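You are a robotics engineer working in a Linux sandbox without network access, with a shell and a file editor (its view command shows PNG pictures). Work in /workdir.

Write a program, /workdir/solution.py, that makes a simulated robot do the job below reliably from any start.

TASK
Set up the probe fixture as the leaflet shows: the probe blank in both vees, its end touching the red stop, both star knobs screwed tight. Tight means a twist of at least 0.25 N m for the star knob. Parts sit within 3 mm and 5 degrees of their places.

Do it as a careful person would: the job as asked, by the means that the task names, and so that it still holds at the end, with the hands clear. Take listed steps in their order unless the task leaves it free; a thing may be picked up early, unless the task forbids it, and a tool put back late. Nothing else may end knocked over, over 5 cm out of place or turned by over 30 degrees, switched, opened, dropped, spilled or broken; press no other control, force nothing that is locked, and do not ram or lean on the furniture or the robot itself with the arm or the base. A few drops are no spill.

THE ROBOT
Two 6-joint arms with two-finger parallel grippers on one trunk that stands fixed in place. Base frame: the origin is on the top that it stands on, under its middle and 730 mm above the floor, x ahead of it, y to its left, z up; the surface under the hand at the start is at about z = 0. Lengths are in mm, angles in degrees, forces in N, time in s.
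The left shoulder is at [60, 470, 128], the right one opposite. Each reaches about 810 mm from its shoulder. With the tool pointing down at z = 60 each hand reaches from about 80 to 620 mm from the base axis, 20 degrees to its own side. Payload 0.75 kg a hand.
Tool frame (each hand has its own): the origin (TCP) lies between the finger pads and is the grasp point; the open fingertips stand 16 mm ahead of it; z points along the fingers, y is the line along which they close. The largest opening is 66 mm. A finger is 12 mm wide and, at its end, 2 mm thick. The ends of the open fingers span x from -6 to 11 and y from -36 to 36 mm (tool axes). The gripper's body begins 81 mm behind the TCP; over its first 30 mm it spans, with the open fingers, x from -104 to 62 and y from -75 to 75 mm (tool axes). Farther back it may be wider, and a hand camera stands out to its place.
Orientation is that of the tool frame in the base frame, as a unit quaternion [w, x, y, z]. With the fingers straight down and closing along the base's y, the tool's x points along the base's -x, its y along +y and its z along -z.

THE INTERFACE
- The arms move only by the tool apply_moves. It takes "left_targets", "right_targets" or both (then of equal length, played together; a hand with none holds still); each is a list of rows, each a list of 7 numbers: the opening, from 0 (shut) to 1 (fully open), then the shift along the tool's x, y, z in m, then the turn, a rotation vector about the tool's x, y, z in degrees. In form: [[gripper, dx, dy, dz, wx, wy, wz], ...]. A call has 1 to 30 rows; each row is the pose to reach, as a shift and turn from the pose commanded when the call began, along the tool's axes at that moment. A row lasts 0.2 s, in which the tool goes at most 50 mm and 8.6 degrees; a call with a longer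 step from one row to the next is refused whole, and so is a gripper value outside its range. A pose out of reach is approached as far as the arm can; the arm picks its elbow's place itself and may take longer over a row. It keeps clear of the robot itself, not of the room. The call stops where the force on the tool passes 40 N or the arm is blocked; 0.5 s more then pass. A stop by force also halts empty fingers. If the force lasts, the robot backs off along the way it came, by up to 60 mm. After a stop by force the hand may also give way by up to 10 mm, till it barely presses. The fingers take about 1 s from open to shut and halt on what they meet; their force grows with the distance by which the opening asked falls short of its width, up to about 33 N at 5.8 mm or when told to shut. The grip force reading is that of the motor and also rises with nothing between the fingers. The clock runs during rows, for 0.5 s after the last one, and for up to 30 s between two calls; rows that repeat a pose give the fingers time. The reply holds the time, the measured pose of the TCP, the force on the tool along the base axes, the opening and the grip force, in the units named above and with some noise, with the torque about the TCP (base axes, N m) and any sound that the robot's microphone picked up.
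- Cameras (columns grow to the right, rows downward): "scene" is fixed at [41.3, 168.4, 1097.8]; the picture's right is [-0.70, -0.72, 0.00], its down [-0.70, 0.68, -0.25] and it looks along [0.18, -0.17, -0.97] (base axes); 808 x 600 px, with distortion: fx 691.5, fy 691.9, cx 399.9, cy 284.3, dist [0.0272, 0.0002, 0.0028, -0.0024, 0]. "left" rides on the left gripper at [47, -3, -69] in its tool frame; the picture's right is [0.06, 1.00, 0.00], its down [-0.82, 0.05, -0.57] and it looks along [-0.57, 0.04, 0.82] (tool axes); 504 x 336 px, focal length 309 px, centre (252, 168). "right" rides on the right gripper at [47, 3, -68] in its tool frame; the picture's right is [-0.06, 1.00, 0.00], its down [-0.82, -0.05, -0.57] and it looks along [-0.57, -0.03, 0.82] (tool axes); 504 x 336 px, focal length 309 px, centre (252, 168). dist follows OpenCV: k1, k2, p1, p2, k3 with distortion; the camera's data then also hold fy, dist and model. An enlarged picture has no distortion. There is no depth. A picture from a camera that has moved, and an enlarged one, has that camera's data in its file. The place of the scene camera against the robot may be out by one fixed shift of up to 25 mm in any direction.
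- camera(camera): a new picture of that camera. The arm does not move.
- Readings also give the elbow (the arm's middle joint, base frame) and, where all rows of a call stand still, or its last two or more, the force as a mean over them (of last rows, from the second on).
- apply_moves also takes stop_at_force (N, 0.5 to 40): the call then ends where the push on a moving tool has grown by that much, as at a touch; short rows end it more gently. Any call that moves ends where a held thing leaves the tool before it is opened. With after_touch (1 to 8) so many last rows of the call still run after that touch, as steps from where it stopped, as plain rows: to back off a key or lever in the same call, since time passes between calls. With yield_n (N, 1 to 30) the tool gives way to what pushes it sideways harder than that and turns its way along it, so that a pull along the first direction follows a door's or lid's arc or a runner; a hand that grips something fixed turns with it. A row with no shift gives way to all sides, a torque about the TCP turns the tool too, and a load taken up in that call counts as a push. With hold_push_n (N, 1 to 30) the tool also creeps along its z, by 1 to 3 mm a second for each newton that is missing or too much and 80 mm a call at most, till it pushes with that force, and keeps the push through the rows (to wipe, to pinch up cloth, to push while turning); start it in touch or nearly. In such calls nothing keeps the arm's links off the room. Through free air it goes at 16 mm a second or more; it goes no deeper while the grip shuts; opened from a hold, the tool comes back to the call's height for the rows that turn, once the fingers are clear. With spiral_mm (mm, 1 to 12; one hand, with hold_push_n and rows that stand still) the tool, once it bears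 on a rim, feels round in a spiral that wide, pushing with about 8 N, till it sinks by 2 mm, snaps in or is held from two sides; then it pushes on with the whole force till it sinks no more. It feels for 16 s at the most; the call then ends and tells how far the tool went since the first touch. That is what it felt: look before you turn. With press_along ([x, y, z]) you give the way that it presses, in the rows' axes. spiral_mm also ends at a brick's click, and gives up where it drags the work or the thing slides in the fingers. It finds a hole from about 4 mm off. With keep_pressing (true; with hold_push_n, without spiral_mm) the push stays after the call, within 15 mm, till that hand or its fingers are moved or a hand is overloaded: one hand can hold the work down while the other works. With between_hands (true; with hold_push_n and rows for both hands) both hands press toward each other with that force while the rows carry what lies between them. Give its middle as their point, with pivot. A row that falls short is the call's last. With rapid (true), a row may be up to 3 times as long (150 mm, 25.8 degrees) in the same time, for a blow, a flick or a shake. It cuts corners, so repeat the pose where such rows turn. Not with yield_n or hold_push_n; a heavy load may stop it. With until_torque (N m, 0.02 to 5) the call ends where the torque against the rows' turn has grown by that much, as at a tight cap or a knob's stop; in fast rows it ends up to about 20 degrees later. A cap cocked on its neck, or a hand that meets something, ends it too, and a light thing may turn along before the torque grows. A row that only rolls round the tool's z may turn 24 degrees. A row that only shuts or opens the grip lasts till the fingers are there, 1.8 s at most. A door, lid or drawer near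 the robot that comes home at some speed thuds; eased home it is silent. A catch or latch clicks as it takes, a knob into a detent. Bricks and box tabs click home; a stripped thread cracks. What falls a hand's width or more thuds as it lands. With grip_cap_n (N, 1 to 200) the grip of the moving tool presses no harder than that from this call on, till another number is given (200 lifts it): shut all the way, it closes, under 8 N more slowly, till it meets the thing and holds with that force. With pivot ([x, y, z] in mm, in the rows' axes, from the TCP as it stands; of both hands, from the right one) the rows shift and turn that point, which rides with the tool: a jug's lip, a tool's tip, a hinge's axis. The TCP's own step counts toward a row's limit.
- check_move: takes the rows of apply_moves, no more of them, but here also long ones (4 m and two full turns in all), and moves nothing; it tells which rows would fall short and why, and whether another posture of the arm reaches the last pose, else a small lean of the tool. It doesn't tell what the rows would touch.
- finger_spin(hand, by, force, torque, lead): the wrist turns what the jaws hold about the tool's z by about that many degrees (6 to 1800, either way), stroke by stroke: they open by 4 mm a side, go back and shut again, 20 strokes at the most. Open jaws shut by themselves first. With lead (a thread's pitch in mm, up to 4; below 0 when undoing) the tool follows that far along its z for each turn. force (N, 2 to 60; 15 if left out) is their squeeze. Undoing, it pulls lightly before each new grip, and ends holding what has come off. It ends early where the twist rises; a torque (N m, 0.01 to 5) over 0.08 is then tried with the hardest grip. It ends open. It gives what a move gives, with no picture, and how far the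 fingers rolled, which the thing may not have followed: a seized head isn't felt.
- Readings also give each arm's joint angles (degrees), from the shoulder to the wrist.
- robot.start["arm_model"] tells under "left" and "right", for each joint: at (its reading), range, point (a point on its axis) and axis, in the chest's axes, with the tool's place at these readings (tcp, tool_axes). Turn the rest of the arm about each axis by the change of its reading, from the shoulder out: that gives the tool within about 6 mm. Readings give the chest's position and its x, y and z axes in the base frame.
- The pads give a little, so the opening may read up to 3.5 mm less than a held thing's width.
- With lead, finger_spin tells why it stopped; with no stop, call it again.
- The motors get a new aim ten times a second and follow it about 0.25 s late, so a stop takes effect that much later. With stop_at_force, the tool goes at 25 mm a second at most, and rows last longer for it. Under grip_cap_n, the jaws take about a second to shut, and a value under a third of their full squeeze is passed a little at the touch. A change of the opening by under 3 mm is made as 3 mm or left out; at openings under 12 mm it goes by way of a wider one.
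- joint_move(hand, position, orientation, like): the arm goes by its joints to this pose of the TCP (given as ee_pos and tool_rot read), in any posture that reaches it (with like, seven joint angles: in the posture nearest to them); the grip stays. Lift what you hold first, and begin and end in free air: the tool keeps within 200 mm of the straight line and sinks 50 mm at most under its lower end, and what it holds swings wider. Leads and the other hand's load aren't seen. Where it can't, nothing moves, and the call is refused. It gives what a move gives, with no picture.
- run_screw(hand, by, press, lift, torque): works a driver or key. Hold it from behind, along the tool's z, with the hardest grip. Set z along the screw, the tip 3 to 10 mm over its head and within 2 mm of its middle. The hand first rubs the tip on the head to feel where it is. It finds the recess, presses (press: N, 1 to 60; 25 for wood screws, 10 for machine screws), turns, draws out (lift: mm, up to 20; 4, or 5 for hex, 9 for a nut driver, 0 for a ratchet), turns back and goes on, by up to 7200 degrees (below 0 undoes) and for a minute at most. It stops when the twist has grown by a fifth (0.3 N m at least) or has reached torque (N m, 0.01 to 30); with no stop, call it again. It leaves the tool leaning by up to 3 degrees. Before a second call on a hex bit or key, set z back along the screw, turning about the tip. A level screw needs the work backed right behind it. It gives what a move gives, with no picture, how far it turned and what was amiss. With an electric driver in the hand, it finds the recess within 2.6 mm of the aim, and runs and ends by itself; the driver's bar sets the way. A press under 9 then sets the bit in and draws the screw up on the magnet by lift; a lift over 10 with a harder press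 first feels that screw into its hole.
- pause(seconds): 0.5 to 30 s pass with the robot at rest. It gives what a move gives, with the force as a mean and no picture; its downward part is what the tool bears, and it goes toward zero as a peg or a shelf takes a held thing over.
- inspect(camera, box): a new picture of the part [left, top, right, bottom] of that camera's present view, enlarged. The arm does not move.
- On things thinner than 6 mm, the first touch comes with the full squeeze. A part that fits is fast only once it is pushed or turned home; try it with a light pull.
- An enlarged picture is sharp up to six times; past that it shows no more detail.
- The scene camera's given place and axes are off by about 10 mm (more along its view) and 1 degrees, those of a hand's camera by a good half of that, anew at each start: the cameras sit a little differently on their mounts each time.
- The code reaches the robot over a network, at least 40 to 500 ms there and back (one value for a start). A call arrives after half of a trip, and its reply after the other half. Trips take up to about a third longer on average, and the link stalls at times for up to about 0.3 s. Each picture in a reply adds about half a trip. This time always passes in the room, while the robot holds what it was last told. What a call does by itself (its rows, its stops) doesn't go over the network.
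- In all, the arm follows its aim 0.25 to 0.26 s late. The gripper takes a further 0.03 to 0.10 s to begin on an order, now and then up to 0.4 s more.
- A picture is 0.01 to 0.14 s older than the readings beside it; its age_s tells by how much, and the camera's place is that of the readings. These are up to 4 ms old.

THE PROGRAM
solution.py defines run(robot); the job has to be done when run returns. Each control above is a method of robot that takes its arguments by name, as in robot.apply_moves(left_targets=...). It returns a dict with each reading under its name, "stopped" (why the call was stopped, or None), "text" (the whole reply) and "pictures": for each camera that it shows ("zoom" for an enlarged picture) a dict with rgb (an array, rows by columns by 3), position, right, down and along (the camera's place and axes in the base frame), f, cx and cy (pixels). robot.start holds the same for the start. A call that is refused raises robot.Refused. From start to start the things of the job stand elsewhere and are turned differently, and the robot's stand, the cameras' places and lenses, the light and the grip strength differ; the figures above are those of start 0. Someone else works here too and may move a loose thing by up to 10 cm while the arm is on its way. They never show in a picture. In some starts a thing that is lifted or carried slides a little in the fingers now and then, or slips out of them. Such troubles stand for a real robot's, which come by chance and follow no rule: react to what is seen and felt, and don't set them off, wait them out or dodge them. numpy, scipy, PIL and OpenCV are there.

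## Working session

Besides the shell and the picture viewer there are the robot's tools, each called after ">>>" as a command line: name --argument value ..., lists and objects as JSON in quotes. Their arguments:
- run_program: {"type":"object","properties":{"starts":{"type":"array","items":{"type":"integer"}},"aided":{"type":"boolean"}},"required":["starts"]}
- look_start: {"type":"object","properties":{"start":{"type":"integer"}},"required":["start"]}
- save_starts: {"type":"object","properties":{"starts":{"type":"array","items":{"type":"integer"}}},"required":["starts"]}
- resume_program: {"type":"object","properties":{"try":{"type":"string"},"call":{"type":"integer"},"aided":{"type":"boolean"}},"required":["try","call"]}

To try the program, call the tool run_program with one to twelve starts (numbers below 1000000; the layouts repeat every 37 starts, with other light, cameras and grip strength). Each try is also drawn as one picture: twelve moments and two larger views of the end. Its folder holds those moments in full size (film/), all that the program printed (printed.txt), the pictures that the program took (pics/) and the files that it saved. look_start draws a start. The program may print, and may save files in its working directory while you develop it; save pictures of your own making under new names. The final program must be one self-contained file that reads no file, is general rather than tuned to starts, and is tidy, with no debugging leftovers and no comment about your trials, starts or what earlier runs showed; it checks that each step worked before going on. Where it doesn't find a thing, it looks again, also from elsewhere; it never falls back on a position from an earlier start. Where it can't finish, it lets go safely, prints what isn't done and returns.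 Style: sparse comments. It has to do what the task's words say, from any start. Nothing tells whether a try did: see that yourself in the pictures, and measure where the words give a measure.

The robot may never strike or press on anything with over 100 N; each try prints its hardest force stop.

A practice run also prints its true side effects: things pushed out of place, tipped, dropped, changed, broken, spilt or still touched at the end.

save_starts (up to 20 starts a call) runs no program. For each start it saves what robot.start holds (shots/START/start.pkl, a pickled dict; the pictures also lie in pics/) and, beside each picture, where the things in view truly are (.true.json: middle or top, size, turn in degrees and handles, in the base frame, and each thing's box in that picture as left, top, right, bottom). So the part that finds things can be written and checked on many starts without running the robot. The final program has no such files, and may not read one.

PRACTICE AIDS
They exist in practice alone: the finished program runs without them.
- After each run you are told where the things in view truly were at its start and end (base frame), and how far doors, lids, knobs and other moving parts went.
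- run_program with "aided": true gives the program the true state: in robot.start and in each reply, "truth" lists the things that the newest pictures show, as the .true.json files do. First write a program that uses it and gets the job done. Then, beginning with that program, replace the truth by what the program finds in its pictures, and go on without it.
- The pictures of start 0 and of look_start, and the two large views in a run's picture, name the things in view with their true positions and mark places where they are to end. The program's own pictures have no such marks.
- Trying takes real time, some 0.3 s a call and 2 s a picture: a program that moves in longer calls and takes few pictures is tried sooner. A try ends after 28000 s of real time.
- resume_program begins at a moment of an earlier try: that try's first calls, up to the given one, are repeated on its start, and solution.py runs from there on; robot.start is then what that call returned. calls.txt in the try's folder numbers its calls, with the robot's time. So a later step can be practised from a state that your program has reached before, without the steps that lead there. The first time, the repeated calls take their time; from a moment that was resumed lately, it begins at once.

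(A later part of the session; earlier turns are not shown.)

```bash
cd /workdir && cat src/a_base.py src/b_sight.py
```

```text
import copy
import functools
import time

import cv2
import numpy as np
from scipy import ndimage
from scipy.optimize import least_squares
from scipy.spatial.transform import Rotation

UP = np.array([0.0, 0.0, 1.0])


def unit(v):
    v = np.asarray(v, float)
    return v / np.linalg.norm(v)


def rot(v):
    """Matrix of a rotation vector in degrees."""
    return cv2.Rodrigues(np.radians(np.asarray(v, float)))[0]


def rotvec(R):
    return Rotation.from_matrix(R).as_rotvec(degrees=True)


def frame(R=None, p=(0, 0, 0)):
    T = np.eye(4)
    if R is not None:
        T[:3, :3] = R
    T[:3, 3] = p
    return T


def inv(T):
    return frame(T[:3, :3].T, -T[:3, :3].T @ T[:3, 3])


def nudged(T, d, about):
    """A pose turned about a point by d[:3] and shifted by d[3:]."""
    R = rot(d[:3])
    return frame(R, about - R @ about + d[3:]) @ T


def apply(T, pts):
    return np.asarray(pts, float) @ T[:3, :3].T + T[:3, 3]


def shifted(T, d):
    T = np.array(T)
    T[..., :3, 3] += d
    return T


def heading(deg):
    return np.array([np.cos(np.radians(deg)), np.sin(np.radians(deg)), 0.0])


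def azimuth(v):
    return np.degrees(np.arctan2(v[1], v[0]))


def wrap(a):
    return (a + 180) % 360 - 180


def angle_between(a, b):
    return np.degrees(np.arccos(np.clip(unit(a) @ unit(b), -1, 1)))


def tool_axes(yaw, lean=0.0):
    """Fingers down with the camera looking toward yaw; lean swings the fingertips that way."""
    return rot([0, 0, yaw]) @ rot([0, 180 - lean, 0])


class Chain:
    """Kinematics of one arm: waist, shoulder, elbow, forearm roll, wrist pitch, wrist roll."""

    def __init__(self, model, chest):
        keep = [0, 1, 3, 4, 5, 6]
        pts = np.array(model["point"])[keep]
        self.shoulder = pts[1] + chest
        self.upper = np.linalg.norm(pts[2] - pts[1])
        self.fore = np.linalg.norm(pts[4] - pts[2])
        self.hand = np.linalg.norm(np.array(model["tcp"]) - pts[4])
        self.range = np.array(model["range"])[keep]
        d, out = pts[2] - pts[1], heading(azimuth(pts[4] - pts[1]))
        self.crook = np.degrees(np.arctan2(d @ out, d[2])) - model["at"][1]

    def links(self, q):
        """Joint origins, joint axes and the tool frame."""
        Rw = rot([0, 0, q[0]])
        side = Rw[:, 1]
        elbow = self.shoulder + Rw @ rot([0, q[1] + self.crook, 0]) @ UP * self.upper
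        Rf = Rw @ rot([0, q[1] + q[2], 0])
        wrist = elbow + Rf[:, 2] * self.fore
        Rr = Rf @ rot([0, 0, q[3]])
        Rt = Rr @ rot([0, q[4], 0]) @ rot([0, 0, q[5]])
        origins = np.array([self.shoulder, self.shoulder, elbow, wrist, wrist, wrist])
        axes = np.array([UP, side, side, Rf[:, 2], Rr[:, 1], Rt[:, 2]])
        return origins, axes, frame(Rt, wrist + Rt[:, 2] * self.hand)

    def forward(self, q):
        return self.links(q)[2]

    def inverse(self, T):
        """Elbow-up joint angles of one pose or many; out of reach the arm is stretched."""
        w = T[..., :3, 3] - T[..., :3, 2] * self.hand - self.shoulder
        c = np.clip(((w * w).sum(-1) - self.upper ** 2 - self.fore ** 2) / (2 * self.upper * self.fore), -1, 1)
        waist, bend = np.arctan2(w[..., 1], w[..., 0]), np.arccos(c)
        lean = np.arctan2(np.hypot(w[..., 0], w[..., 1]), w[..., 2]) - np.arctan2(self.fore * np.sin(bend), self.upper + self.fore * c)
        cw, sw, cp, sp = np.cos(waist), np.sin(waist), np.cos(lean + bend), np.sin(lean + bend)
        M = np.stack([cp * cw, cp * sw, -sp, -sw, cw, 0 * cw, sp * cw, sp * sw, cp], -1).reshape(*np.shape(c), 3, 3) @ T[..., :3, :3]
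        q = np.stack([waist, lean, bend, np.arctan2(M[..., 1, 2], M[..., 0, 2]), np.arccos(np.clip(M[..., 2, 2], -1, 1)),
                      np.arctan2(M[..., 2, 1], -M[..., 2, 0])], -1)
        return np.degrees(q) + [0, -self.crook, self.crook, 0, 0, 0]

    def margin(self, q):
        """Degrees to the nearest joint limit or singular posture."""
        limits = np.minimum(q - self.range[:, 0], self.range[:, 1] - q).min(-1)
        return np.minimum.reduce([limits, q[..., 2] - self.crook - 14, q[..., 4] - 12, 100 - np.abs(q[..., 3])])

    def overhang(self, q):
        """How far the upper arm swings out sideways behind the shoulder."""
        back = -self.upper * np.sin(np.radians(q[..., 1]))
        return -back * np.sin(np.radians(q[..., 0])) * np.sign(self.shoulder[1])


def read_pose(reply, side):
    w, x, y, z = reply[side + "_tool_rot"]
    return frame(Rotation.from_quat([x, y, z, w]).as_matrix(), reply[side + "_ee_pos"])


LIGHT = np.log(np.arange(256, dtype=np.float32) + 6)
LENS = 309.0
FINGER_EDGES = [((16.4, 19.5, -24), (8.5, 1.7, 15.5), 3), ((8.4, 1.2, 16), (8.4, 0.3, 16), 0.5),
                ((7.7, 0, 16), (-0.9, 0, 16), 1.5), ((-1.6, 0, 15.5), (-17.8, 4.5, -29), 3)]
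FINGER_SHADE = [(x, y, z) for x0, x1, y0, y1, z in ((-2, 9, -0.4, 2, 16.5), (-11.5, 14.3, 2.1, 14, -10), (-22, 20.5, 5, 28, -40), (-36, 38, 6, 64, -62))
                for x in (x0, x1) for y in (y0, y1)]


def ramp(x, lo, hi):
    return np.clip((x - lo) / (hi - lo), 0, 1)


def tones(rgb):
    """Log brightness, redness and blueness."""
    c = LIGHT[rgb]
    return np.stack([c.mean(-1), c[..., 0] - c[..., 1], c[..., 2] - c[..., 1]], -1)


def remap(image, uv, how=cv2.INTER_LINEAR, outside=None):
    flat = np.asarray(uv, np.float32).reshape(-1, 2)
    grid = np.concatenate([flat, np.zeros((-len(flat) % 512 or 512, 2), np.float32)]).reshape(-1, 512, 2)
    border = cv2.BORDER_REPLICATE if outside is None else cv2.BORDER_CONSTANT
    out = cv2.remap(image, grid, None, how, borderMode=border, borderValue=outside or 0)
    return out.reshape(-1, *image.shape[2:])[:len(flat)].reshape(np.shape(uv)[:-1] + image.shape[2:])


def lens_frame(picture):
    axes = np.array([picture["right"], picture["down"], picture["along"]]).T
    return frame(Rotation.from_matrix(axes).as_matrix(), picture["position"])


class View:
    """A hand camera's picture, with its pose as the arm's calibration gives it."""

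    def __init__(self, rig, picture, width):
        self.rig, self.width = rig, width
        self.rgb = cv2.GaussianBlur(np.ascontiguousarray(picture["rgb"][..., :3]), (3, 3), 0.6)
        self.f, self.centre = picture["f"], np.array([picture["cx"], picture["cy"]]) - 0.5
        self.q = rig.chain.inverse(lens_frame(picture) @ inv(rig.given_mount))
        self.gaps = None
        self.refresh()

    def refresh(self):
        self.set_pose(self.rig.camera_pose(self.q))
        self.hidden = np.zeros(self.rgb.shape[:2], np.uint8)
        for side in (-1, 1):
            c = apply(inv(self.rig.mount), finger_points(FINGER_SHADE, self.width, side))
            uv = c[:, :2] / np.maximum(c[:, 2:], 3) * self.f + self.centre
            for piece in (uv[:12], uv[8:]):
                cv2.fillConvexPoly(self.hidden, cv2.convexHull(np.round(piece).astype(np.int32)), 1)

    def set_pose(self, T):
        self.T, self.eye = T, T[:3, 3]

    def project(self, X):
        c = (X - self.eye) @ self.T[:3, :3]
        return c[..., :2] / np.maximum(c[..., 2:], 1) * self.f + self.centre

    def rays(self, uv):
        xy = (np.asarray(uv, float) - self.centre) / self.f
        return np.concatenate([xy, np.ones_like(xy[..., :1])], -1) @ self.T[:3, :3].T

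    def scale(self, point):
        """Pixels to the millimetre at a point."""
        return self.f / max((point - self.eye) @ self.T[:3, 2], 1)

    def clear(self, uv):
        return remap(self.hidden, uv, cv2.INTER_NEAREST, 1) == 0

    def tones(self, uv):
        return tones(remap(self.rgb, uv)) - self.rig.mat

    def normals(self, X, tangent):
        """Image points, and image normals that point to the tangent's right as the camera sees it."""
        uv = self.project(X)
        d = self.project(X + 0.1 * tangent) - uv
        d /= np.linalg.norm(d, axis=-1, keepdims=True) + 1e-9
        return uv, np.stack([-d[..., 1], d[..., 0]], -1)

    def slopes(self, X, normal, about):
        """How far each point moves along its image normal for a turn (degrees) about a point and for a shift."""
        c = (X - self.eye) @ self.T[:3, :3]
        g = np.column_stack([normal, -(normal * c[:, :2]).sum(1) / c[:, 2]]) * (self.f / c[:, 2:]) @ self.T[:3, :3].T
        return np.hstack([np.radians(np.cross(X - about, g)), g])

    def edge_gaps(self):
        """For eight directions of the normal, each pixel's distance to such an edge, in eighths of a pixel."""
        if self.gaps is None:
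            c = np.log(self.rgb.astype(np.float32) + 20)
            t = np.stack([c.mean(-1), 2 * (c[..., 0] - c[..., 1]), 1.4 * (c[..., 2] - c[..., 1])], -1)
            gx, gy = (cv2.Sobel(t, cv2.CV_32F, *d, scale=0.25) for d in ((1, 0), (0, 1)))
            xx, yy, xy = (gx * gx).sum(-1), (gy * gy).sum(-1), (gx * gy).sum(-1)
            size, way = 1000 * np.sqrt(np.hypot(xx - yy, 2 * xy)), np.arctan2(2 * xy, xx - yy) / 2
            edge = cv2.Canny((size * np.cos(way)).astype(np.int16), (size * np.sin(way)).astype(np.int16), 55, 110, L2gradient=True) > 0
            edge &= self.hidden == 0
            along = [edge & (np.cos(2 * way - k * np.pi / 4) > 0.68) for k in range(8)]
            self.gaps = np.array([np.minimum(8 * cv2.distanceTransform(np.uint8(~e), cv2.DIST_L2, 3), 255) for e in along], np.uint8)
        return self.gaps

    def profiles(self, uv, normal, offsets):
        line = uv[:, None] + normal[:, None] * offsets[:, None]
        along = np.stack([normal[:, 1], -normal[:, 0]], -1)[:, None]
        rgb = remap(self.rgb, np.stack([line - 1.3 * along, line, line + 1.3 * along])).astype(np.float32).mean(0)
        return rgb, self.clear(line)

    def find_edges(self, uv, normal, reach, rise=None, masked=True):
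        """Offset along the normal and strength of the best edge; rise weights the change of tones if its sense is known."""
        step = max(0.5, reach / 12)
        k = max(1, round(1 / step))
        n = int(reach / step) + k + 1
        offsets = np.arange(-n, n + 1) * step
        rgb, clear = self.profiles(uv, normal, offsets)
        if not masked:
            clear = np.ones_like(clear)
        d = (rgb[:, 2 * k:] - rgb[:, :-2 * k]) / (ndimage.uniform_filter1d(rgb, 6 * k + 1, 1)[:, k:-k] + 14)
        d = np.stack([d.mean(-1), d[..., 0] - d[..., 1], d[..., 2] - d[..., 1]], -1)
        e = np.sqrt((d * d) @ [1, 4, 2])
        if rise is not None:
            signed = (d * rise[:, None]).sum(-1)
            e = np.where(np.abs(rise).sum(1)[:, None] > 0, np.maximum(signed, 0), e)
        offsets = offsets[k:-k]
        a, b, c = e[:, :-2], e[:, 1:-1], e[:, 2:]
        peaks = (b >= a) & (b > c) & clear[:, :-2 * k - 2] & clear[:, 2 * k + 2:]
        j = (peaks * np.sqrt(np.minimum(b, 0.6)) * np.exp(-(offsets[1:-1] / reach) ** 2)).argmax(1)
        i = np.arange(len(j))
        a, b, c = a[i, j], b[i, j], c[i, j]
        found = peaks[i, j]
        return offsets[j + 1] + found * step / 2 * (a - c) / np.minimum(a - 2 * b + c, -1e-6), b * found


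def is_mat(t):
    return ramp(t[..., 1], 0.16, 0.07) * ramp(t[..., 2], 0.32, 0.2)


def is_wood(t):
    return ramp(t[..., 1], 0.22, 0.34) * ramp(t[..., 1], 1.0, 0.8) * ramp(t[..., 2], -0.06, -0.18)


def is_grey(t):
    return ramp(t[..., 1], 0.07, 0.16) * ramp(t[..., 1], 0.6, 0.45) * ramp(t[..., 2], -0.18, -0.06) * ramp(t[..., 2], 0.5, 0.35)


def is_steel(t):
    return ramp(t[..., 1], 0.06, 0.12) * ramp(t[..., 1], 0.42, 0.3) * ramp(t[..., 2], -0.12, -0.02) * ramp(t[..., 2], 0.38, 0.28) * ramp(t[..., 0], 3.7, 4.2)


def is_black(t):
    return np.maximum(ramp(t[..., 0], 4.1, 3.6), is_steel(t) * ramp(t[..., 0], 5.0, 4.5)) * ramp(t[..., 1], 0.8, 0.6)


def is_red(t):
    return ramp(t[..., 1], 0.55, 0.85)


def is_brass(t):
    return ramp(t[..., 2] + t[..., 1] / 2, -0.14, -0.3) * ramp(t[..., 0], 3.5, 4.0)


def is_blue(t):
    return ramp(t[..., 2] - t[..., 1], 0.12, 0.3)


def segment(a, b, spacing):
    a, b = np.asarray(a, float), np.asarray(b, float)
    n = max(2, round(np.linalg.norm(b - a) / spacing))
    return a + (b - a) * ((np.arange(n) + 0.5) / n)[:, None], np.tile(unit(b - a), (n, 1))


def circle(centre, radius, n):
    a = (np.arange(n) + 0.5) * 2 * np.pi / n
    out = np.column_stack([np.cos(a), np.sin(a), np.zeros(n)])
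    return centre + radius * out, np.cross(UP, out)


def joined(pieces):
    return tuple(np.concatenate(column) for column in zip(*pieces))


def finger_points(points, width, side):
    return (np.asarray(points, float) + [0, width / 2, 0]) * [1, side, 1]


def finger_outline(width):
    pieces = []
    for side in (-1, 1):
        for a, b, spacing in FINGER_EDGES:
            X, t = segment(*finger_points([a, b], width, side), spacing)
            pieces.append((X, t * side))
    return joined(pieces)
```

```bash
cd /workdir && cat src/c_calib.py
```

```text
PLATE_HALF, PLATE_TOP = (130, 65), 22.0
BOARD_HALF, BOARD_TOP = (130.3, 125.3), 9.0
HOLES = np.array([(-50, -42), (-50, -8), (50, -42), (50, -8), (-105, 30), (110.3, -25), (-50, 48), (50, 48)], float)


class Rig:
    """An arm's true geometry: joint offsets, sag under gravity, the camera's mount, link lengths and the base's seat."""

    SPREAD = np.array([2, 1, 1, 4, 3, 3, 0.08, 0.15, 0.5, 0.4, 0.7, 0.7, 0.7, 7, 7, 7, 1, 1, 0.3, 0.3, 1, 1, 1.5])

    def __init__(self, start, side):
        self.side = side
        self.chain = Chain(start["arm_model"][side], np.array(start["chest position"]))
        self.given_mount = inv(read_pose(start, side)) @ lens_frame(start["pictures"][side])
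        self.mat = np.zeros(3, np.float32)
        self.fingers_seen = False
        self.set_errors(np.zeros(len(self.SPREAD)))

    def set_errors(self, x):
        self.errors = x
        self.bracket = frame(rot(x[10:13]) @ self.given_mount[:3, :3], self.given_mount[:3, 3] + x[13:16])
        if not self.fingers_seen:
            self.mount = self.bracket
        self.real = copy.copy(self.chain)
        self.real.upper += x[16]
        self.real.fore += x[17]
        R = rot([x[18], x[19], 0])
        self.seat = frame(R, self.chain.shoulder - R @ self.chain.shoulder + x[20:])

    def weight_torques(self, q):
        origins, axes, T = self.chain.links(q)
        masses = ((0.8, (origins[1] + origins[2]) / 2, 1), (0.65, (origins[2] + origins[3]) / 2, 2),
                  (0.9, origins[3] + 75 * T[:3, 2], 4))
        lever = np.array([sum(m * (p - origins[j]) for m, p, last in masses if last >= j) for j in range(1, 5)])
        return 9.8e-3 * (lever[:, 0] * axes[1:5, 1] - lever[:, 1] * axes[1:5, 0])

    def slack(self, q):
        return self.errors[:6] + np.r_[0, self.errors[6:10] * self.weight_torques(q), 0]

    def camera_pose(self, q):
        return self.seat @ self.real.forward(q + self.slack(q)) @ self.bracket

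    def true_pose(self, q):
        return self.camera_pose(q) @ inv(self.mount)

    def rough_joints(self, T):
        return self.real.inverse(inv(self.seat) @ T @ self.mount @ inv(self.bracket)) - self.errors[:6]

    def joints_for(self, T):
        """The readings at which the tool truly has this pose."""
        q = self.rough_joints(T)
        return q + self.errors[:6] - self.slack(q)

    def twists(self, q):
        """The camera's turn about the origin and its shift for each error."""
        def turns(axes, points):
            return np.hstack([axes, np.radians(np.cross(points, axes))])

        def shifts(axes):
            return np.hstack([np.zeros_like(axes), axes])

        origins, axes, T = self.real.links(q + self.slack(q))
        joints = turns(axes, origins)
        return np.vstack([joints, joints[1:5] * self.weight_torques(q)[:, None],
                          turns(T[:3, :3].T, (T @ self.bracket)[:3, 3]), shifts(T[:3, :3].T),
                          shifts(np.array([unit(origins[2] - origins[1]), axes[3]])),
                          turns(np.eye(3)[:2], origins[0]), shifts(np.eye(3))]).T

    def locate_fingers(self, views):
        """Finds the camera's place against the fingers; returns the misfit in pixels."""
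        prior, moved = np.diag(np.array([0.25, 0.25, 1, 1.2, 1.2, 1.5]) ** -2), np.zeros(6)
        self.mount, self.fingers_seen = self.bracket, True
        for reach in (25, 16, 10, 6, 4, 2, 2):
            H, g, misfit = prior.copy(), -prior @ moved, []
            for view in views:
                view.set_pose(self.mount)
                X, t = finger_outline(view.width)
                uv, n = view.normals(X, t)
                zoom, noise = view.f / LENS, max(0.4, reach / 5)
                offset, strength = view.find_edges(uv, n, reach * zoom, np.tile([1.0, 0, 0], (len(X), 1)), masked=False)
                good = (strength > 0.25) & (uv > 3).all(1) & (uv < np.array(view.rgb.shape[1::-1]) - 4).all(1)
                J, r = -view.slopes(X[good], n[good], view.eye) / zoom, offset[good] / zoom
                w = pull(r, noise) * 0.1 / noise ** 2
                H, g = H + J.T @ (J * w[:, None]), g + J.T @ (w * r)
                misfit += np.abs(r).tolist()
            d = np.linalg.solve(H, g)
            self.mount, moved = nudged(self.mount, d, self.mount[:3, 3]), moved + d
        for view in views:
            view.refresh()
        return np.median(misfit) if len(misfit) > 30 * len(views) else np.inf


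class Landmark:
    """A flat slab on the table: the plate or a parts board."""

    def __init__(self, half, top, colour, holes=()):
        self.half, self.top, self.colour, self.holes = np.array(half, float), top, colour, holes
        self.place = None

    @property
    def T(self):
        return frame(rot([0, 0, self.place[2]]), [*self.place[:2], 0])

    def covers(self, X, margin=0.0):
        return (np.abs(apply(inv(self.T), X)[..., :2]) < self.half + margin).all(-1)

    def outline(self, eye, fine):
        eye = apply(inv(self.T), eye)
        corners = self.half * [(-1, -1), (1, -1), (1, 1), (-1, 1)]
        pieces = []
        for a, b in zip(corners, np.roll(corners, -1, 0)):
            facing = (eye[:2] - a) @ [b[1] - a[1], a[0] - b[0]] > 0
            z = self.top - 0.7 if not facing else self.top - 1.3 if len(self.holes) else 1.4
            X, t = segment([*a, z], [*b, z], 7)
            pieces.append((X, t, np.zeros(len(X), bool)))
        for hole in self.holes if fine else ():
            pieces.append((*circle([*hole, self.top - 0.6], 4.15, 12), np.ones(12, bool)))
        return joined(pieces)

    def observe(self, view, reach, cover=None):
        """Model points, the image points that match them and the image normals."""
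        X, t, hole = self.outline(view.eye, reach < 6)
        W = apply(self.T, X)
        uv, n = view.normals(W, t @ self.T[:3, :3].T)
        keep = view.clear(uv) & ((W - view.eye) @ view.T[:3, 2] > 30) & (np.linalg.norm(W - view.eye, axis=1) < 520)
        if cover is not None and keep.any():
            keep[keep] = ~cover(view.eye, W[keep])
        X, uv, n, hole = X[keep], uv[keep], n[keep], hole[keep]
        if len(X) < 6:
            return None
        if reach < 6:
            offset, strength = view.find_edges(uv, n, reach, np.where(hole[:, None], [1.0, 0, 0], [0, -3.0, 0]))
            beyond = is_mat(view.tones(uv + n * (offset[:, None] + 4)))
            good = (strength > 0.1) & (hole | (beyond > 0.5))
        else:
            offsets = np.arange(-reach - 5, reach + 6)
            line = uv[:, None] + n[:, None] * offsets[:, None]
            seen, clear = view.tones(line), view.clear(line)
            inner, outer = (ndimage.uniform_filter1d(kind(seen) * clear, 5, 1) for kind in (self.colour, is_mat))
            fit = inner[:, 2:-8] * outer[:, 8:-2]
            j = (fit * np.exp(-0.5 * (offsets[5:-5] / reach) ** 2)).argmax(1)
            offset, good = offsets[5:-5][j], fit[np.arange(len(j)), j] > 0.4
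        if good.sum() < 6:
            return None
        return X[good], (uv + n * offset[:, None])[good], n[good]

    def search(self, views, xs, ys, turns):
        """Rough place from colour alone; returns how well it fits."""
        step = 5
        grid = np.stack([*np.meshgrid(np.arange(xs[0] - 170, xs[1] + 170, step), np.arange(ys[0] - 170, ys[1] + 170, step))], -1)
        X = np.concatenate([grid, np.full_like(grid[..., :1], self.top)], -1).astype(float)
        own, mat, seen = np.zeros((3, *X.shape[:2]), np.float32)
        for view in views:
            uv = view.project(X)
            clear = view.clear(uv) & (np.linalg.norm(X - view.eye, axis=-1) < 520)
            t = view.tones(uv)
            own += clear * self.colour(t) * (t[..., 0] > 3.7)
            mat += clear * is_mat(t)
            seen += clear
        own, mat = own / (seen + 0.3), mat / (seen + 0.3)
        local = np.stack(np.meshgrid(*[np.arange(-34, 35) * step] * 2), -1)
        best = -1
        for turn in turns:
            out = (np.abs(local @ rot([0, 0, turn])[:2, :2]) - self.half).max(-1)
            inside, ring = ((m / m.sum()).astype(np.float32) for m in (out < 0, (out > 0) & (out < 20)))
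            score = cv2.matchTemplate(own - mat, inside, cv2.TM_CCORR) + cv2.matchTemplate(mat - own, ring, cv2.TM_CCORR)
            j, i = np.unravel_index(score.argmax(), score.shape)
            if score[j, i] > best:
                best, self.place = score[j, i], np.array([*grid[j + 34, i + 34], turn], float)
        return best


def pull(residual, scale):
    return 1 / (1 + (residual / scale) ** 2)


class Calibration:
    """Fits both arms' errors and the landmarks' places to all that was seen of the landmarks and fingers."""

    PLAY = np.array([0.04] * 3 + [0.15] * 3)

    def __init__(self, rigs):
        self.rigs = rigs
        self.marks = {side: Landmark(BOARD_HALF, BOARD_TOP, is_wood) for side in rigs}
        self.marks["plate"] = Landmark(PLATE_HALF, PLATE_TOP, is_grey, HOLES)
        self.sightings = {}

    def measure(self, views, reach, cover=None):
        for view in views:
            for name, mark in self.marks.items():
                seen = None if mark.place is None else mark.observe(view, reach, cover)
                self.sightings.pop((view, name), None)
                if seen:
                    self.sightings[view, name] = seen

    def solve(self, scale, rounds=2):
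        m = len(Rig.SPREAD)
        size = 2 * m + 3 * len(self.marks)
        slots = {side: slice(m * k, m * k + m) for k, side in enumerate(self.rigs)}
        places = {name: slice(2 * m + 3 * k, 2 * m + 3 * k + 3) for k, name in enumerate(self.marks)}
        views = {view for view, _ in self.sightings}
        for _ in range(rounds):
            H, g = np.eye(size) * 1e-4, np.zeros(size)
            for side, rig in self.rigs.items():
                H[slots[side], slots[side]] += np.diag(rig.SPREAD ** -2.0)
                g[slots[side]] -= rig.errors / rig.SPREAD ** 2
            twists = {view: view.rig.twists(view.q) for view in views}
            for (view, name), (X, uv, n) in self.sightings.items():
                mark = self.marks[name]
                W = apply(mark.T, X)
                r = ((view.project(W) - uv) * n).sum(1)
                A = view.slopes(W, n, view.eye)
                w = pull(r, scale) * 0.3 / scale ** 2
                N, b = A.T @ (A * w[:, None]), A.T @ (w * r)
                soften = np.linalg.inv(np.eye(6) + N * self.PLAY ** 2)
                B = np.zeros((6, size))
                B[:, slots[view.rig.side]] = -twists[view]
                B[:, places[name]] = np.array([[0, 0, 0, 1, 0, 0], [0, 0, 0, 0, 1, 0], [0, 0, 1, *np.radians(np.cross(mark.T[:3, 3], UP))]]).T
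                B[3:] += np.radians(np.cross(B[:3].T, view.eye)).T
                H += B.T @ soften @ N @ B
                g -= B.T @ soften @ b
            d = np.linalg.solve(H, g)
            for side, rig in self.rigs.items():
                rig.set_errors(rig.errors + d[slots[side]])
            for name, mark in self.marks.items():
                if mark.place is not None:
                    mark.place = mark.place + d[places[name]]
            for view in views:
                view.set_pose(view.rig.camera_pose(view.q))

    def settle(self, views, reaches):
        for reach in reaches:
            self.measure(views, reach)
            self.solve(max(0.5, reach / 4))
            for view in views:
                view.refresh()

    def misfit(self, views, name):
        """Median distance in pixels between a landmark's edges and the model's, and their number."""
        r = [((view.project(apply(self.marks[name].T, X)) - uv) * n).sum(1)
             for (view, other), (X, uv, n) in self.sightings.items() if other == name and view in views]
        r = np.abs(np.concatenate(r)) if r else np.array([9.0])
        return np.median(r), len(r)


def learn_mat_colour(views):
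    t = np.concatenate([tones(view.rgb[::6, ::6]).reshape(-1, 3) for view in views])
    t = t[t[:, 0] > 3.9]
    green = t[t[:, 1] < np.percentile(t[:, 1], 10) + 0.1]
    views[0].rig.mat = np.array([0, *np.median(green[:, 1:], 0)], np.float32)
```

```bash
cd /workdir && cat src/d_shapes.py src/e_arm.py
```

```text
def sphere_points(n):
    z, a = 1 - (2 * np.arange(n) + 1) / n, np.arange(n) * np.pi * (3 - 5 ** 0.5)
    return np.column_stack([np.sqrt(1 - z * z) * np.cos(a), np.sqrt(1 - z * z) * np.sin(a), z]).astype(np.float32)


SIDES = sphere_points(160)


def evenly(weights, count):
    """Indices drawn at even steps through the weights."""
    total = weights.cumsum()
    return np.searchsorted(total, (np.arange(count) + 0.5) / count * total[-1])


def densify(points, spacing):
    """Rows of points with more put in between, so that no step is longer than the spacing."""
    out = [points[:1]]
        n = int(np.ceil(np.linalg.norm(b - a, axis=-1).max() / spacing))
        out.append(np.linspace(a, b, n + 1)[1:])
    return np.concatenate(out)


class Shape:
    """A solid lofted through closed loops of points; marks are circles (centre, radius) drawn on its top."""

    def __init__(self, loops, depth, marks=()):
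        self.depth = depth
        P = densify(loops, 3.0)
        Q = np.roll(P, -1, 1)
        area = np.cross(Q[:-1] - P[1:], Q[1:] - P[:-1]) / 2
        normal = area / (np.linalg.norm(area, axis=-1, keepdims=True) + 1e-9)
        self.skin = ((P[:-1] + P[1:] + Q[:-1] + Q[1:]) / 4).reshape(-1, 3)
        self.area = area.reshape(-1, 3)
        self.corners = np.unique(loops.reshape(-1, 3).round(3), axis=0)
        self.centre = (self.corners.min(0) + self.corners.max(0)) / 2
        self.radius = np.linalg.norm(self.corners - self.centre, axis=1).max()
        groups = [(P[1:-1], Q[1:-1], normal[:-1], normal[1:]), (P[1:], P[:-1], np.roll(normal, 1, 1), normal)]
        a, b, n1, n2 = (np.concatenate([g[k].reshape(-1, 3) for g in groups]) for k in range(4))
        bend = (n1 * n2).sum(1)
        real = (bend < 0.9999) & (np.linalg.norm(b - a, axis=1) > 0.05)
        pieces = [((a + b)[real] / 2, (b - a)[real], n1[real], n2[real], bend[real] < 0.87)]
        for centre, radius in marks:
            X, t = circle(centre, radius, 20)
            pieces.append((X, t * radius * np.pi / 10, np.tile(UP, (20, 1)), np.tile(UP, (20, 1)), np.ones(20, bool)))
        self.mid, self.span, self.n1, self.n2, self.sharp = joined(pieces)

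    def unhidden(self, X, eye):
        way = (eye - X) / np.linalg.norm(eye - X, axis=1, keepdims=True)
        steps = np.array([1, 2, 3.5, 5.5, 8, 11, 15, 20, 26, 33])[:, None, None]
        return self.depth(X + steps * way).max(0) < 0.1

    def edges(self, eye):
        """Visible edges: midpoints, spans, and whether they are outline, with the outside to the span's right."""
        sight = eye - self.mid
        front1, front2 = (self.n1 * sight).sum(1) > 0, (self.n2 * sight).sum(1) > 0
        pick = np.flatnonzero((front1 != front2) | (self.sharp & front1))
        pick = pick[self.unhidden(self.mid[pick], eye)]
        return self.mid[pick], self.span[pick] * np.where(front2[pick], -1, 1)[:, None], (front1 != front2)[pick]

    def faces(self, eye, count):
        """Points spread evenly over what the eye sees."""
        seen = np.maximum(self.area @ unit(eye - self.centre), 0)
        some = evenly(seen, 5 * count)
        some = some[self.unhidden(self.skin[some], eye)]
        return self.skin[some[evenly(np.ones(len(some)), count)]]

    def sketches(self):
        """For each side it may be seen from: 31 edge points, 31 points just along those edges and 13 points on faces."""
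        rows = []
        for side in SIDES:
            eye = self.centre + 250 * side
            X, span, _ = self.edges(eye)
            some = evenly(np.linalg.norm(np.cross(span, side), axis=1), 31)
            rows.append(np.vstack([X[some], X[some] + 0.1 * span[some], self.faces(eye, 13)]))
        return np.array(rows, np.float32)


def turned(profile, rings=(), lobes=0):
    """Solid of revolution from rows of radius, height and depth of the lobes' hollows."""
    rows = np.array([(*row, 0)[:3] for row in [(0, profile[0][1]), *profile, (0, profile[-1][1])]], float)
    a = np.linspace(0, 2 * np.pi, 8 * lobes or 28, endpoint=False)
    r = rows[:, :1] - rows[:, 2:] * (1 - np.cos(lobes * a)) / 2
    heights = rows[:, 1] + np.arange(len(rows)) * 1e-4

    def depth(X):
        x, y, z = np.moveaxis(X, -1, 0)
        wall = np.interp(z, heights, rows[:, 0])
        if lobes:
            wall = wall - np.interp(z, heights, rows[:, 2]) * (1 - np.cos(lobes * np.arctan2(y, x))) / 2
        return np.minimum(wall - np.hypot(x, y), np.minimum(z - heights[0], heights[-1] - z))

    loops = np.stack([r * np.cos(a), r * np.sin(a), rows[:, 1:2] + 0 * a], -1)
    return Shape(loops, depth, [(UP * z, radius) for radius, z in rings])


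def block(width, profile, holes=()):
    """A bar along y whose top follows rows of y and height."""
    ys, tops = np.array(profile, float).T
    counts = np.ceil(np.array([tops.max(), width] * 2) / 3).astype(int)
    square = np.array([(-1, -1), (-1, 1), (1, 1), (1, -1), (-1, -1)], float)
    u, v = np.concatenate([np.linspace(a, b, n, endpoint=False) for a, b, n in zip(square, square[1:], counts)]).T
    stations = [(ys[0], tops[0], 0), *((y, top, 1) for y, top in profile), (ys[-1], tops[-1], 0)]
    loops = np.array([np.column_stack([u * size * width / 2, y + 0 * u, (1 + v * size) * top / 2]) for y, top, size in stations])

    def depth(X):
        x, y, z = np.moveaxis(X, -1, 0)
        return np.minimum.reduce([width / 2 - np.abs(x), y - ys[0], ys[-1] - y, z, np.interp(y, ys, tops) - z])

    return Shape(loops, depth, [(np.array([0, y, np.interp(y, ys, tops)]), radius) for y, radius in holes])


def match_edges(shape, T, view, reach):
    """For each visible edge: how it moves with the pose, how far off (mm) the picture has it, its strength and its length."""
    X, span, _ = shape.edges(apply(inv(T), view.eye))
    X, span, centre = apply(T, X), span @ T[:3, :3].T, apply(T, shape.centre)
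    uv, normal = view.normals(X, span)
    keep = view.clear(uv)
    if keep.sum() < 4:
        return np.zeros((0, 6)), *np.zeros((3, 0))
    X, span, uv, normal, scale = X[keep], span[keep], uv[keep], normal[keep], view.scale(centre)
    offset, strength = view.find_edges(uv, normal, max(1.5, reach * scale))
    length = np.linalg.norm(np.cross(span, unit(centre - view.eye)), axis=1)
    return view.slopes(X, normal, centre) / scale, offset / scale, strength, length


def fit_pose(shape, T, views, reaches, prior):
    """Pulls a pose onto the pictures' edges; prior is the information matrix that holds it where it was."""
    moved = np.zeros(6)
    for reach in reaches:
        H, g = prior.copy(), -prior @ moved
        centre = apply(T, shape.centre)
        for view in views:
            J, r, strength, length = match_edges(shape, T, view, reach)
            noise = max(reach / 3, 0.4 / view.scale(centre), 0.12)
            w = length * ramp(strength, 0.04, 0.25) * pull(r, noise) * 0.2 / noise ** 2
            H += J.T @ (J * w[:, None])
            g += J.T @ (w * r)
        d = np.linalg.solve(H, g)
        T, moved = nudged(T, d, centre), moved + d
    return T


FULL_WIDTH = 66.0
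FINGERTIP = np.array([3.4, 0.0, 16.0])


class Blocked(Exception):
    """A move in free air was stopped."""


class Arm:
    """One arm, steered in true poses; its commands lead the joints by their friction."""

    BAND = np.array([0.22, 0.7, 0.5, 0.45, 0.35, 0.22])
    CLOSE_ENOUGH = np.array([0.02, 0.04, 0.04, 0.35, 0.3, 0.25])

    def __init__(self, robot, side):
        self.robot, self.side = robot, side
        self.rig = Rig(robot.start, side)
        self.chain = self.rig.chain
        self.grip, self.droop, self.way = 1.0, np.zeros(6), np.zeros(6)
        self.take(robot.start)
        self.aim = self.q

    def take(self, reply):
        self.reply = reply
        self.q = self.chain.inverse(read_pose(reply, self.side))
        self.width = reply[self.side + "_width"]

    @property
    def pose(self):
        return self.rig.true_pose(self.q)

    def send(self, aims, **options):
        """Plays joint vectors as rows; returns why the robot stopped, if it did."""
        for k in range(0, len(aims), 30):
            back, rows = inv(self.chain.forward(self.aim)), []
            for q in aims[k:k + 30]:
                D = back @ self.chain.forward(q)
                rows.append([self.grip, *(D[:3, 3] / 1000).tolist(), *rotvec(D[:3, :3]).tolist()])
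            self.take(self.robot.apply_moves(**{self.side + "_targets": rows}, **options))
            if self.reply["stopped"]:
                self.aim, self.way = self.q, np.zeros(6)
                return self.reply["stopped"]
            self.aim = q

    def steps(self, a, b, pace):
        """Rows from one joint vector to another, at most pace millimetres each."""
        n = 1
        while True:
            rows = np.linspace(a, b, n + 1)
            poses = [self.chain.forward(q) for q in rows]
            moves = [inv(A) @ B for A, B in zip(poses, poses[1:])]
            over = max(max(np.linalg.norm(D[:3, 3]) / pace, np.linalg.norm(rotvec(D[:3, :3])) / 8.3) for D in moves)
            if over <= 1:
                return list(rows[1:])
            n = max(n + 1, int(n * over))

    def lead(self, q, last, share=1.0):
        """The command that brings the joints from last to q."""
        way = np.sign(q - last)
        return q - self.droop + way * self.BAND * np.where(way == self.way, 1, share)

    def learn(self, before):
        moved = np.abs(self.q - before) > [0.04, 0.1, 0.1, 0.2, 0.2, 0.2]
        self.way = np.where(moved, np.sign(self.q - before), self.way)
        lag = self.q - self.aim
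        self.droop = np.where(moved, lag + self.way * self.BAND, np.clip(self.droop, lag - self.BAND, lag + self.BAND))

    def follow(self, path, pace=45.0, rest=1):
        """Moves through joint vectors in free air."""
        rows, last = [self.aim], self.q
        for q in path:
            rows += self.steps(rows[-1], self.lead(q, last), pace)
            before, last = last, q
        stopped = self.send(rows[1:] + rows[-1:] * rest)
        if stopped:
            raise Blocked(stopped)
        self.learn(before)

    def straight(self, T, start=None):
        start = self.pose if start is None else start
        d, turn = T[:3, 3] - start[:3, 3], rotvec(T[:3, :3] @ start[:3, :3].T)
        n = int(np.linalg.norm(d) / 25) + 1
        return [self.rig.joints_for(frame(rot(turn * k / n) @ start[:3, :3], start[:3, 3] + d * k / n)) for k in range(1, n + 1)]

    def slide(self, T, pace=25.0, rest=1):
        self.follow(self.straight(T), pace, rest)

    def wanted_joints(self, T, point):
        """Joints that put a point of the tool where T has it, leaving alone those that are close enough."""
        q = self.rig.joints_for(T)
        idle = np.abs(q - self.q) < self.CLOSE_ENOUGH
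        q[3:] = np.where(idle, self.q, q)[3:]
        origins, axes, _ = self.chain.links(q)
        J = np.radians(np.cross(axes[:3], apply(T, point) - origins[:3])).T
        q[:3] += np.linalg.solve(J.T @ J + 0.01 * np.eye(3), J.T @ (apply(T, point) - apply(self.rig.true_pose(q), point)))
        return q, np.abs(q - self.q) < self.CLOSE_ENOUGH

    def correct(self, T, point=FINGERTIP, pace=8.0):
        """One step of feedback toward a pose."""
        q, idle = self.wanted_joints(T, point)
        before = self.q
        rows = self.steps(self.aim, np.where(idle, self.aim, self.lead(q, self.q, 0.8)), pace)
        stopped = self.send(rows + rows[-1:])
        if stopped:
            raise Blocked(stopped)
        self.learn(before)

    def error(self, T, point=FINGERTIP):
        return apply(self.pose, point) - apply(T, point)

    def settle(self, T, point=FINGERTIP, across=0.3, height=0.8, tries=7):
        for _ in range(tries):
            d = self.error(T, point)
            if np.hypot(*d[:2]) < across and abs(d[2]) < height and np.linalg.norm(rotvec(self.pose[:3, :3].T @ T[:3, :3])) < 0.8:
                return True
            self.correct(T, point)
        return False

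    def advance(self, d, pace=4.0, **options):
        """Shifts the command by d, whatever the tool meets."""
        change = self.rig.joints_for(shifted(self.pose, d)) - self.rig.joints_for(self.pose)
        way = np.where(np.abs(change) > self.CLOSE_ENOUGH / 3, np.sign(change), self.way)
        rows = self.steps(self.aim, self.aim + change + 0.8 * (way - self.way) * self.BAND, pace)
        self.way = way
        return self.send(rows + rows[-1:], **options)

    def open_to(self, width, **options):
        self.grip = float(np.clip(width / FULL_WIDTH, 0, 1))
        self.send([self.aim] * 2, **options)

    def look(self, point=None, span=60.0):
        """A picture, enlarged about a point to that many millimetres of height if one is given."""
        if point is None:
            return View(self.rig, self.robot.camera(camera=self.side)["pictures"][self.side], self.width)
        c = apply(inv(self.rig.camera_pose(self.q)), point)
        half = np.clip(span / 2 * LENS / c[2], 28, 168) * np.array([1.5, 1])
        middle = np.clip(c[:2] / c[2] * LENS + [252, 168], half, [504, 336] - half)
        box = np.round([*(middle - half), *(middle + half)]).astype(int).tolist()
        return View(self.rig, self.robot.inspect(camera=self.side, box=box)["pictures"]["zoom"], self.width)
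```

```bash
cd /workdir && cat src/f_world.py src/dev.py
```

```text
def spun(count):
    return [frame(rot([0, 0, 360 * k / count])) for k in range(count)]


def flipped(length):
    return frame(rot([0, 180, 0]), [0, 0, length])


def on_plate(x, y, z, R=None):
    return frame(R, [x, y, PLATE_TOP + z])


class Kind:
    """A kind of part: its shape, its seats on the plate and the ways to hold it.

    Holds are rows of: point between the pads, closing axis' turn about z, width, leans, depths behind the fingertips.
    Entry is the height over its seat at which its point meets its mate.
    """

    def __init__(self, name, side, shape, likenesses, seats, entry, holds, point=(0, 0, 0), round_=True):
        self.name, self.side, self.shape, self.seats, self.entry = name, side, shape, seats, entry
        self.likenesses, self.point, self.round = np.array(likenesses), np.array(point, float), round_
        rows = [(frame(rot([0, 0, turn]), at) @ frame(rot([0, 180 - lean, 0])) @ frame(p=[0, 0, depth] - FINGERTIP), width, 0.25 * k)
                for at, turn, width, leans, depths in holds for lean in leans for k, depth in enumerate(depths)]
        self.grasps, self.widths, self.flaws = (np.array(column) for column in zip(*rows))


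def both_ways(*angles):
    return sorted({sign * a for a in angles for sign in (-1, 1)})


SLIGHT = both_ways(0, 10, 20, 30, 40)
ANY = both_ways(0, 10, 20, 30, 40, 45, 50, 60, 75, 90, 105, 120, 130, 135, 140, 150, 165, 180)
SPIGOT = [(3.2, 0), (4, 0.8), (4, 12)]
STUDS, STUD_TOP, CLAMP_HEIGHT = [(-50, 16), (50, 16)], 54.0, 23.3
STUD = turned([(4, 0), (4, STUD_TOP - 1), (3, STUD_TOP)])

PIN = Kind("dowel pin", "left", turned([(3.2, 0), (3.95, 0.8), (3.95, 29.2), (3.2, 30)]),
           spun(24) + [flipped(30) @ T for T in spun(24)], [on_plate(x, y, -14) for x, y in HOLES[:4]], 14,
           [((0, 0, 23), 0, 8, both_ways(0, 10, 20, 30, 40, 45, 50), (4, 2, 0, -0.7))])
VEE = Kind("vee block", "left", block(28.1, [(-26, 22), (-3.45, 22), (0, 18.5), (3.45, 22), (26, 22)], [(-17, 5.05), (17, 5.05)]),
           spun(2), [on_plate(x, -25, 0) for x in (-50, 50)], 16,
           [((0, 0, 13), 90, 28, SLIGHT, (5, 2)), ((0, 0, 13), -90, 28, SLIGHT, (5, 2)), ((0, 0, 13), 0, 52, SLIGHT, (5, 2))], round_=False)
SETTER = Kind("height setter", "right", turned([*SPIGOT, (12, 12), (12, 26.7), (6.9, 26.7), (6.9, 34.4)]),
              spun(24), [on_plate(*HOLES[4], -12)], 12, [((0, 0, 21), 0, 24, ANY, (4, 2))])
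STOP = Kind("end stop", "right", turned([*SPIGOT, (9.95, 12), (9.95, 42.9), (8.8, 44)]),
            spun(24), [on_plate(*HOLES[5], -12)], 12, [((0, 0, 30), 0, 20, ANY, (6, 4, 2))])
POST = Kind("heel post", "right", turned([*SPIGOT, (7.9, 12), (7.9, 35.3), (2.95, 35.3), (2.95, 42.5), (2.2, 43.3)]),
            spun(24), [on_plate(x, y, -12) for x, y in HOLES[6:]], 12, [((0, 0, 25), 0, 16, ANY, (6, 4, 2))])
BLANK = Kind("probe blank", "left", turned([(2, 0), (2, 199)]), spun(24) + [flipped(199) @ T for T in spun(24)],
             [on_plate(HOLES[5][0] - 10 - 199, -25, 21.3, rot([0, 90, 0]))], 3,
             [((0, 0, 99.5), 0, 4, both_ways(70, 80, 90, 100, 110), (4,))], (0, 0, 99.5))
STRAP = Kind("strap clamp", "right", block(21.8, [(-44.9, 4.4), (-23, 11), (44.9, 11)], [(4, 4.4), (35.7, 3.8)]),
             spun(1), [on_plate(x, y - 4, CLAMP_HEIGHT) for x, y in STUDS], STUD_TOP - CLAMP_HEIGHT,
             [((0, 4, 6), turn, 22, SLIGHT, (3, 1)) for turn in (-90, 90)], (0, 4, 0), round_=False)
WASHER = Kind("washer", "right", turned([(10.8, 0), (10.8, 4)], [(4.6, 4)]), spun(24) + [flipped(4) @ T for T in spun(24)],
              [on_plate(x, y, CLAMP_HEIGHT + 11) for x, y in STUDS], STUD_TOP - CLAMP_HEIGHT - 11,
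              [((0, 0, 2), 0, 22, SLIGHT, (3, 1))])
KNOB = Kind("star knob", "right", turned([(8.9, 0), (8.9, 10.9), (14.9, 10.9, 1.1), (19.9, 16, 2.2), (19.9, 22.3, 2.2), (14.9, 25, 1.1)],
                                         [(6.6, 25), (4.7, 25)], 7),
            spun(7), [on_plate(x, y, CLAMP_HEIGHT + 15) for x, y in STUDS], STUD_TOP - CLAMP_HEIGHT - 15,
            [((0, 0, 19), turn, 39, ANY, (6, 3)) for turn in (0, 180)])
STEPS = [PIN, VEE, SETTER, STOP, POST, BLANK, STRAP, WASHER, KNOB]


class Part:
    def __init__(self, kind, T, level=False):
        self.kind, self.T, self.level = kind, T, level
        self.seat, self.views = None, []

    @property
    def centre(self):
        return apply(self.T, self.kind.shape.centre)


def slab(x, y, length, width, height):
    return block(length, [(-width / 2, height), (width / 2, height)]), frame(p=[x, y, 0])


FURNISHINGS = {
    "left": [slab(-70, 0, 26, 180, 17), slab(80, -55, 26, 9, 33), slab(80, 55, 26, 9, 33)],
    "right": [slab(90, 0, 26, 180, 23), slab(14.5, -30, 7, 7, 17), slab(5, -89, 7, 7, 17), slab(-78, -60, 12, 12, 17), slab(-78, -100, 12, 12, 17)],
    "plate": [(STUD, on_plate(x, y, 0)) for x, y in STUDS]}


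class Terrain:
    """Heights of all that stands on the table, on a grid."""

    CELL, CORNER, SIZE = 2.0, np.array([-160.0, -700.0]), (480, 700)

    def __init__(self):
        self.height = np.zeros(self.SIZE, np.float32)
        self.grown = {}

    def cells(self, X):
        ij = np.clip(((X[..., :2] - self.CORNER) / self.CELL).astype(int), 0, np.array(self.SIZE) - 1)
        return ij[..., 0], ij[..., 1]

    @classmethod
    def grid(cls):
        xy = (np.indices(cls.SIZE).transpose(1, 2, 0) + 0.5) * cls.CELL + cls.CORNER
        return np.concatenate([xy, np.zeros((*cls.SIZE, 1))], -1)

    def add(self, shape, T):
        X = apply(T, shape.skin)
        for d in ((-0.7, -0.7, 0), (-0.7, 0.7, 0), (0.7, -0.7, 0), (0.7, 0.7, 0)):
            np.maximum.at(self.height, self.cells(X + d), X[:, 2])

    def under(self, X, margin=0):
        """The greatest height within a margin round each point."""
        if margin not in self.grown:
            size = 2 * round(margin / self.CELL) + 1
            self.grown[margin] = cv2.dilate(self.height, cv2.getStructuringElement(cv2.MORPH_ELLIPSE, (size, size)))
        return self.grown[margin][self.cells(X)]

    def hides(self, eye, X):
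        way = (eye - X) / np.linalg.norm(eye - X, axis=1, keepdims=True)
        P = X + np.arange(3, 80, 3)[:, None, None] * way
        return (P[..., 2] < self.under(P, 2) - 0.5).any(0)


FINGER_HULL = np.array([(x0 + (x1 - x0) * u, y, z)
                        for x0, x1, y0, y1, z in ((-1.6, 8.4, 0, 1.6, 16), (-3, 9.2, 0.4, 3.4, 12), (-5.2, 10.4, 1, 6, 6), (-8, 12, 1.8, 9.6, -2),
                                                  (-11.7, 14, 2.8, 14, -12), (-16, 16.4, 4, 19.5, -24), (-22, 20, 5, 27, -40), (-32, 32, 6, 42, -60))
                        for u in np.linspace(0, 1, 5) for y in (y0, (y0 + y1) / 2, y1)])
BODY_HULL = np.array([(x, y, -81) for x in np.linspace(-104, 62, 9) for y in np.linspace(-75, 75, 8)]
                     + [(x, y, -125) for x in (-104, -20, 66) for y in (-75, 0, 75)]
                     + [(x, y, z) for x, z in ((34, -72), (60, -60)) for y in (-22, 0, 22)]
                     + [(x, y, -220) for x in (-55, 55) for y in (-55, 55)])
WALL_ROOM = 68.0


def posture_cost(arm, poses):
    """How awkward each pose is for the arm; infinite where it cannot be taken."""
    q = arm.rig.rough_joints(poses)
    margin, overhang = arm.chain.margin(q), arm.chain.overhang(q)
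    tilt = np.degrees(np.arccos(np.clip(-poses[..., 2, 2], -1, 1)))
    cost = (tilt / 30) ** 2 + 3 * ramp(margin, 16, 3) ** 2 + ramp(overhang, 40, WALL_ROOM) + (q[..., 5] / 400) ** 2
    return np.where((margin > 3) & (overhang < WALL_ROOM) & (tilt < 58), cost, np.inf)


def crowding_cost(terrain, poses, openings):
    """How near the gripper comes to other things; infinite where it would touch them."""
    R, p = poses[:, :3, :3].transpose(0, 2, 1), poses[:, None, :3, 3]
    half = FINGER_HULL + openings[:, None, None] * [0, 0.5, 0]
    F, B = np.concatenate([half, half * [1, -1, 1]], 1) @ R + p, BODY_HULL @ R + p
    tight, near, loose = ((F[..., 2] - terrain.under(F, margin)).min(1) for margin in (0, 2, 6))
    body = (B[..., 2] - terrain.under(B, 14)).min(1)
    cost = 0.6 * ramp(tight, 2.5, 0.5) + 2.5 * (near < 0.3) + 0.6 * (loose < 0.3) + 1.5 * ramp(body, 15, 3)
    return np.where((tight > 0.3) & (body > 3) & (np.abs(B[..., 1]).max(1) < 600), cost, np.inf)


def retreat(poses):
    """The way up that keeps the open fingers beside the part."""
    y = poses[..., :3, 1]
    way = UP - y * y[..., 2:]
    return way / (np.linalg.norm(way, axis=-1, keepdims=True) + 1e-9)


def tool_costs(arm, terrain, poses, openings, rise):
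    """Cost of gripper poses (rows: grasps, columns: likenesses) that are come to from so far above."""
    cost = posture_cost(arm, poses) + 0.5 * posture_cost(arm, shifted(poses, UP * rise)) + 8 * poses[..., 2, 1] ** 2
    i, j = np.nonzero(np.isfinite(cost))
    for k in range(0, len(i), 200):
        some = i[k:k + 200], j[k:k + 200]
        at, width = poses[some], np.minimum(openings[some[0]], FULL_WIDTH)
        cost[some] += np.maximum(crowding_cost(terrain, at, width), crowding_cost(terrain, shifted(at, 12 * retreat(at)), width))
    return cost


def raised(arm, T, level):
    """The pose with the fingertips lifted to a level, drawn in if that is out of reach."""
    T = shifted(T, UP * max(0, level - apply(T, FINGERTIP)[2]))
    inward = unit((arm.chain.shoulder - T[:3, 3]) * [1, 1, 0])
    while arm.rig.rough_joints(T)[2] - arm.chain.crook < 14:
        T = shifted(T, 4 * inward)
    return T


def route(arm, terrain, T, load):
    """Joint vectors that lead over everything to T; load holds the points of what is carried, in tool axes."""
    half = FINGER_HULL[::7] + [0, arm.width / 2, 0]
    hull = np.vstack([half, half * [1, -1, 1], BODY_HULL, load])
    start = arm.pose
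    for level, detour in ((0, False), (100, False), (125, False), (150, False), (190, False), (150, True)):
        a, b = raised(arm, start, level), raised(arm, T, level)
        stops = [arm.rig.joints_for(a), arm.rig.joints_for(b)]
        if detour:
            stops.insert(1, np.r_[(stops[0][0] + stops[1][0]) / 2, -8, 98, 0, 90, (stops[0][5] + stops[1][5]) / 2])
        line = np.concatenate([np.linspace(p, q, 14) for p, q in zip(stops, stops[1:])])
        X = np.array([apply(arm.rig.true_pose(q), hull) for q in line])
        if detour or (X[..., 2] - terrain.under(X, 14)).min() > 16 and arm.chain.overhang(line).max() < WALL_ROOM + 3:
            up = arm.straight(a) if np.linalg.norm(a - start) > 3 else []
            down = arm.straight(T, b) if np.linalg.norm(b - T) > 0.1 else []
            return up + stops[1:] + down


SIGHT_LINE = unit([-0.36, 0, 0.93])


def viewpoints(arm, terrain, point, distance, count):
    """Tool poses that show a point from well separated sides."""
    axes = np.array([tool_axes(yaw, lean) for yaw in range(0, 360, 15) for lean in (-30, -15, -5, 10, 25, 40)])
    poses = np.tile(np.eye(4), (len(axes), 1, 1))
    poses[:, :3, :3], rays = axes, axes @ SIGHT_LINE
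    poses[:, :3, 3] = point - rays * distance - axes @ arm.rig.mount[:3, 3]
    cost = 0.4 * posture_cost(arm, poses) + crowding_cost(terrain, shifted(poses, -22 * UP), np.full(len(poses), FULL_WIDTH))
    P = point - rays * np.arange(25, 90, 4)[:, None, None]
    cost += 3 * (P[..., 2] < terrain.under(P, 6)).any(0) + ((rays[:, 2] + 0.88) / 0.14) ** 2 * 0.3
    q, last, chosen = arm.rig.rough_joints(poses), arm.q, []
    for _ in range(count):
        total = cost + np.abs(q - last).max(1) / 200
        k = total.argmin()
        if not np.isfinite(total[k]):
            break
        chosen.append(poses[k])
        last = q[k]
        cost = cost + 5 * ramp(np.degrees(np.arccos(np.clip(rays @ rays[k], -1, 1))), 42, 0)
    return chosen
import pickle as _pk
class Rec:
    def __init__(s, robot):
        s.r=robot; s.start=robot.start; s.Refused=robot.Refused; s.n=0; s.truth={}
        s.f=open('log.pkl','wb'); s.put('start',{},robot.start)
    def put(s,name,kw,r):
        for t in r.get('truth',[]) if s.n<70 else []: s.truth[t['name'],tuple(t['centre'])]=t
        d={k:v for k,v in r.items() if k!='pictures'}
        d['pictures']={c:{a:(cv2.imencode('.png',b)[1] if a=='rgb' else b) for a,b in p.items()} for c,p in r.get('pictures',{}).items()}
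        _pk.dump((s.n,name,kw,d),s.f); s.f.flush()
    def note(s,name,**kw):
        _pk.dump((s.n,'note:'+name,kw,{}),s.f); s.f.flush()
    def __getattr__(s,name):
        def call(**kw):
            s.n+=1
            r=getattr(s.r,name)(**kw); s.put(name,kw,r); return r
        return call
```

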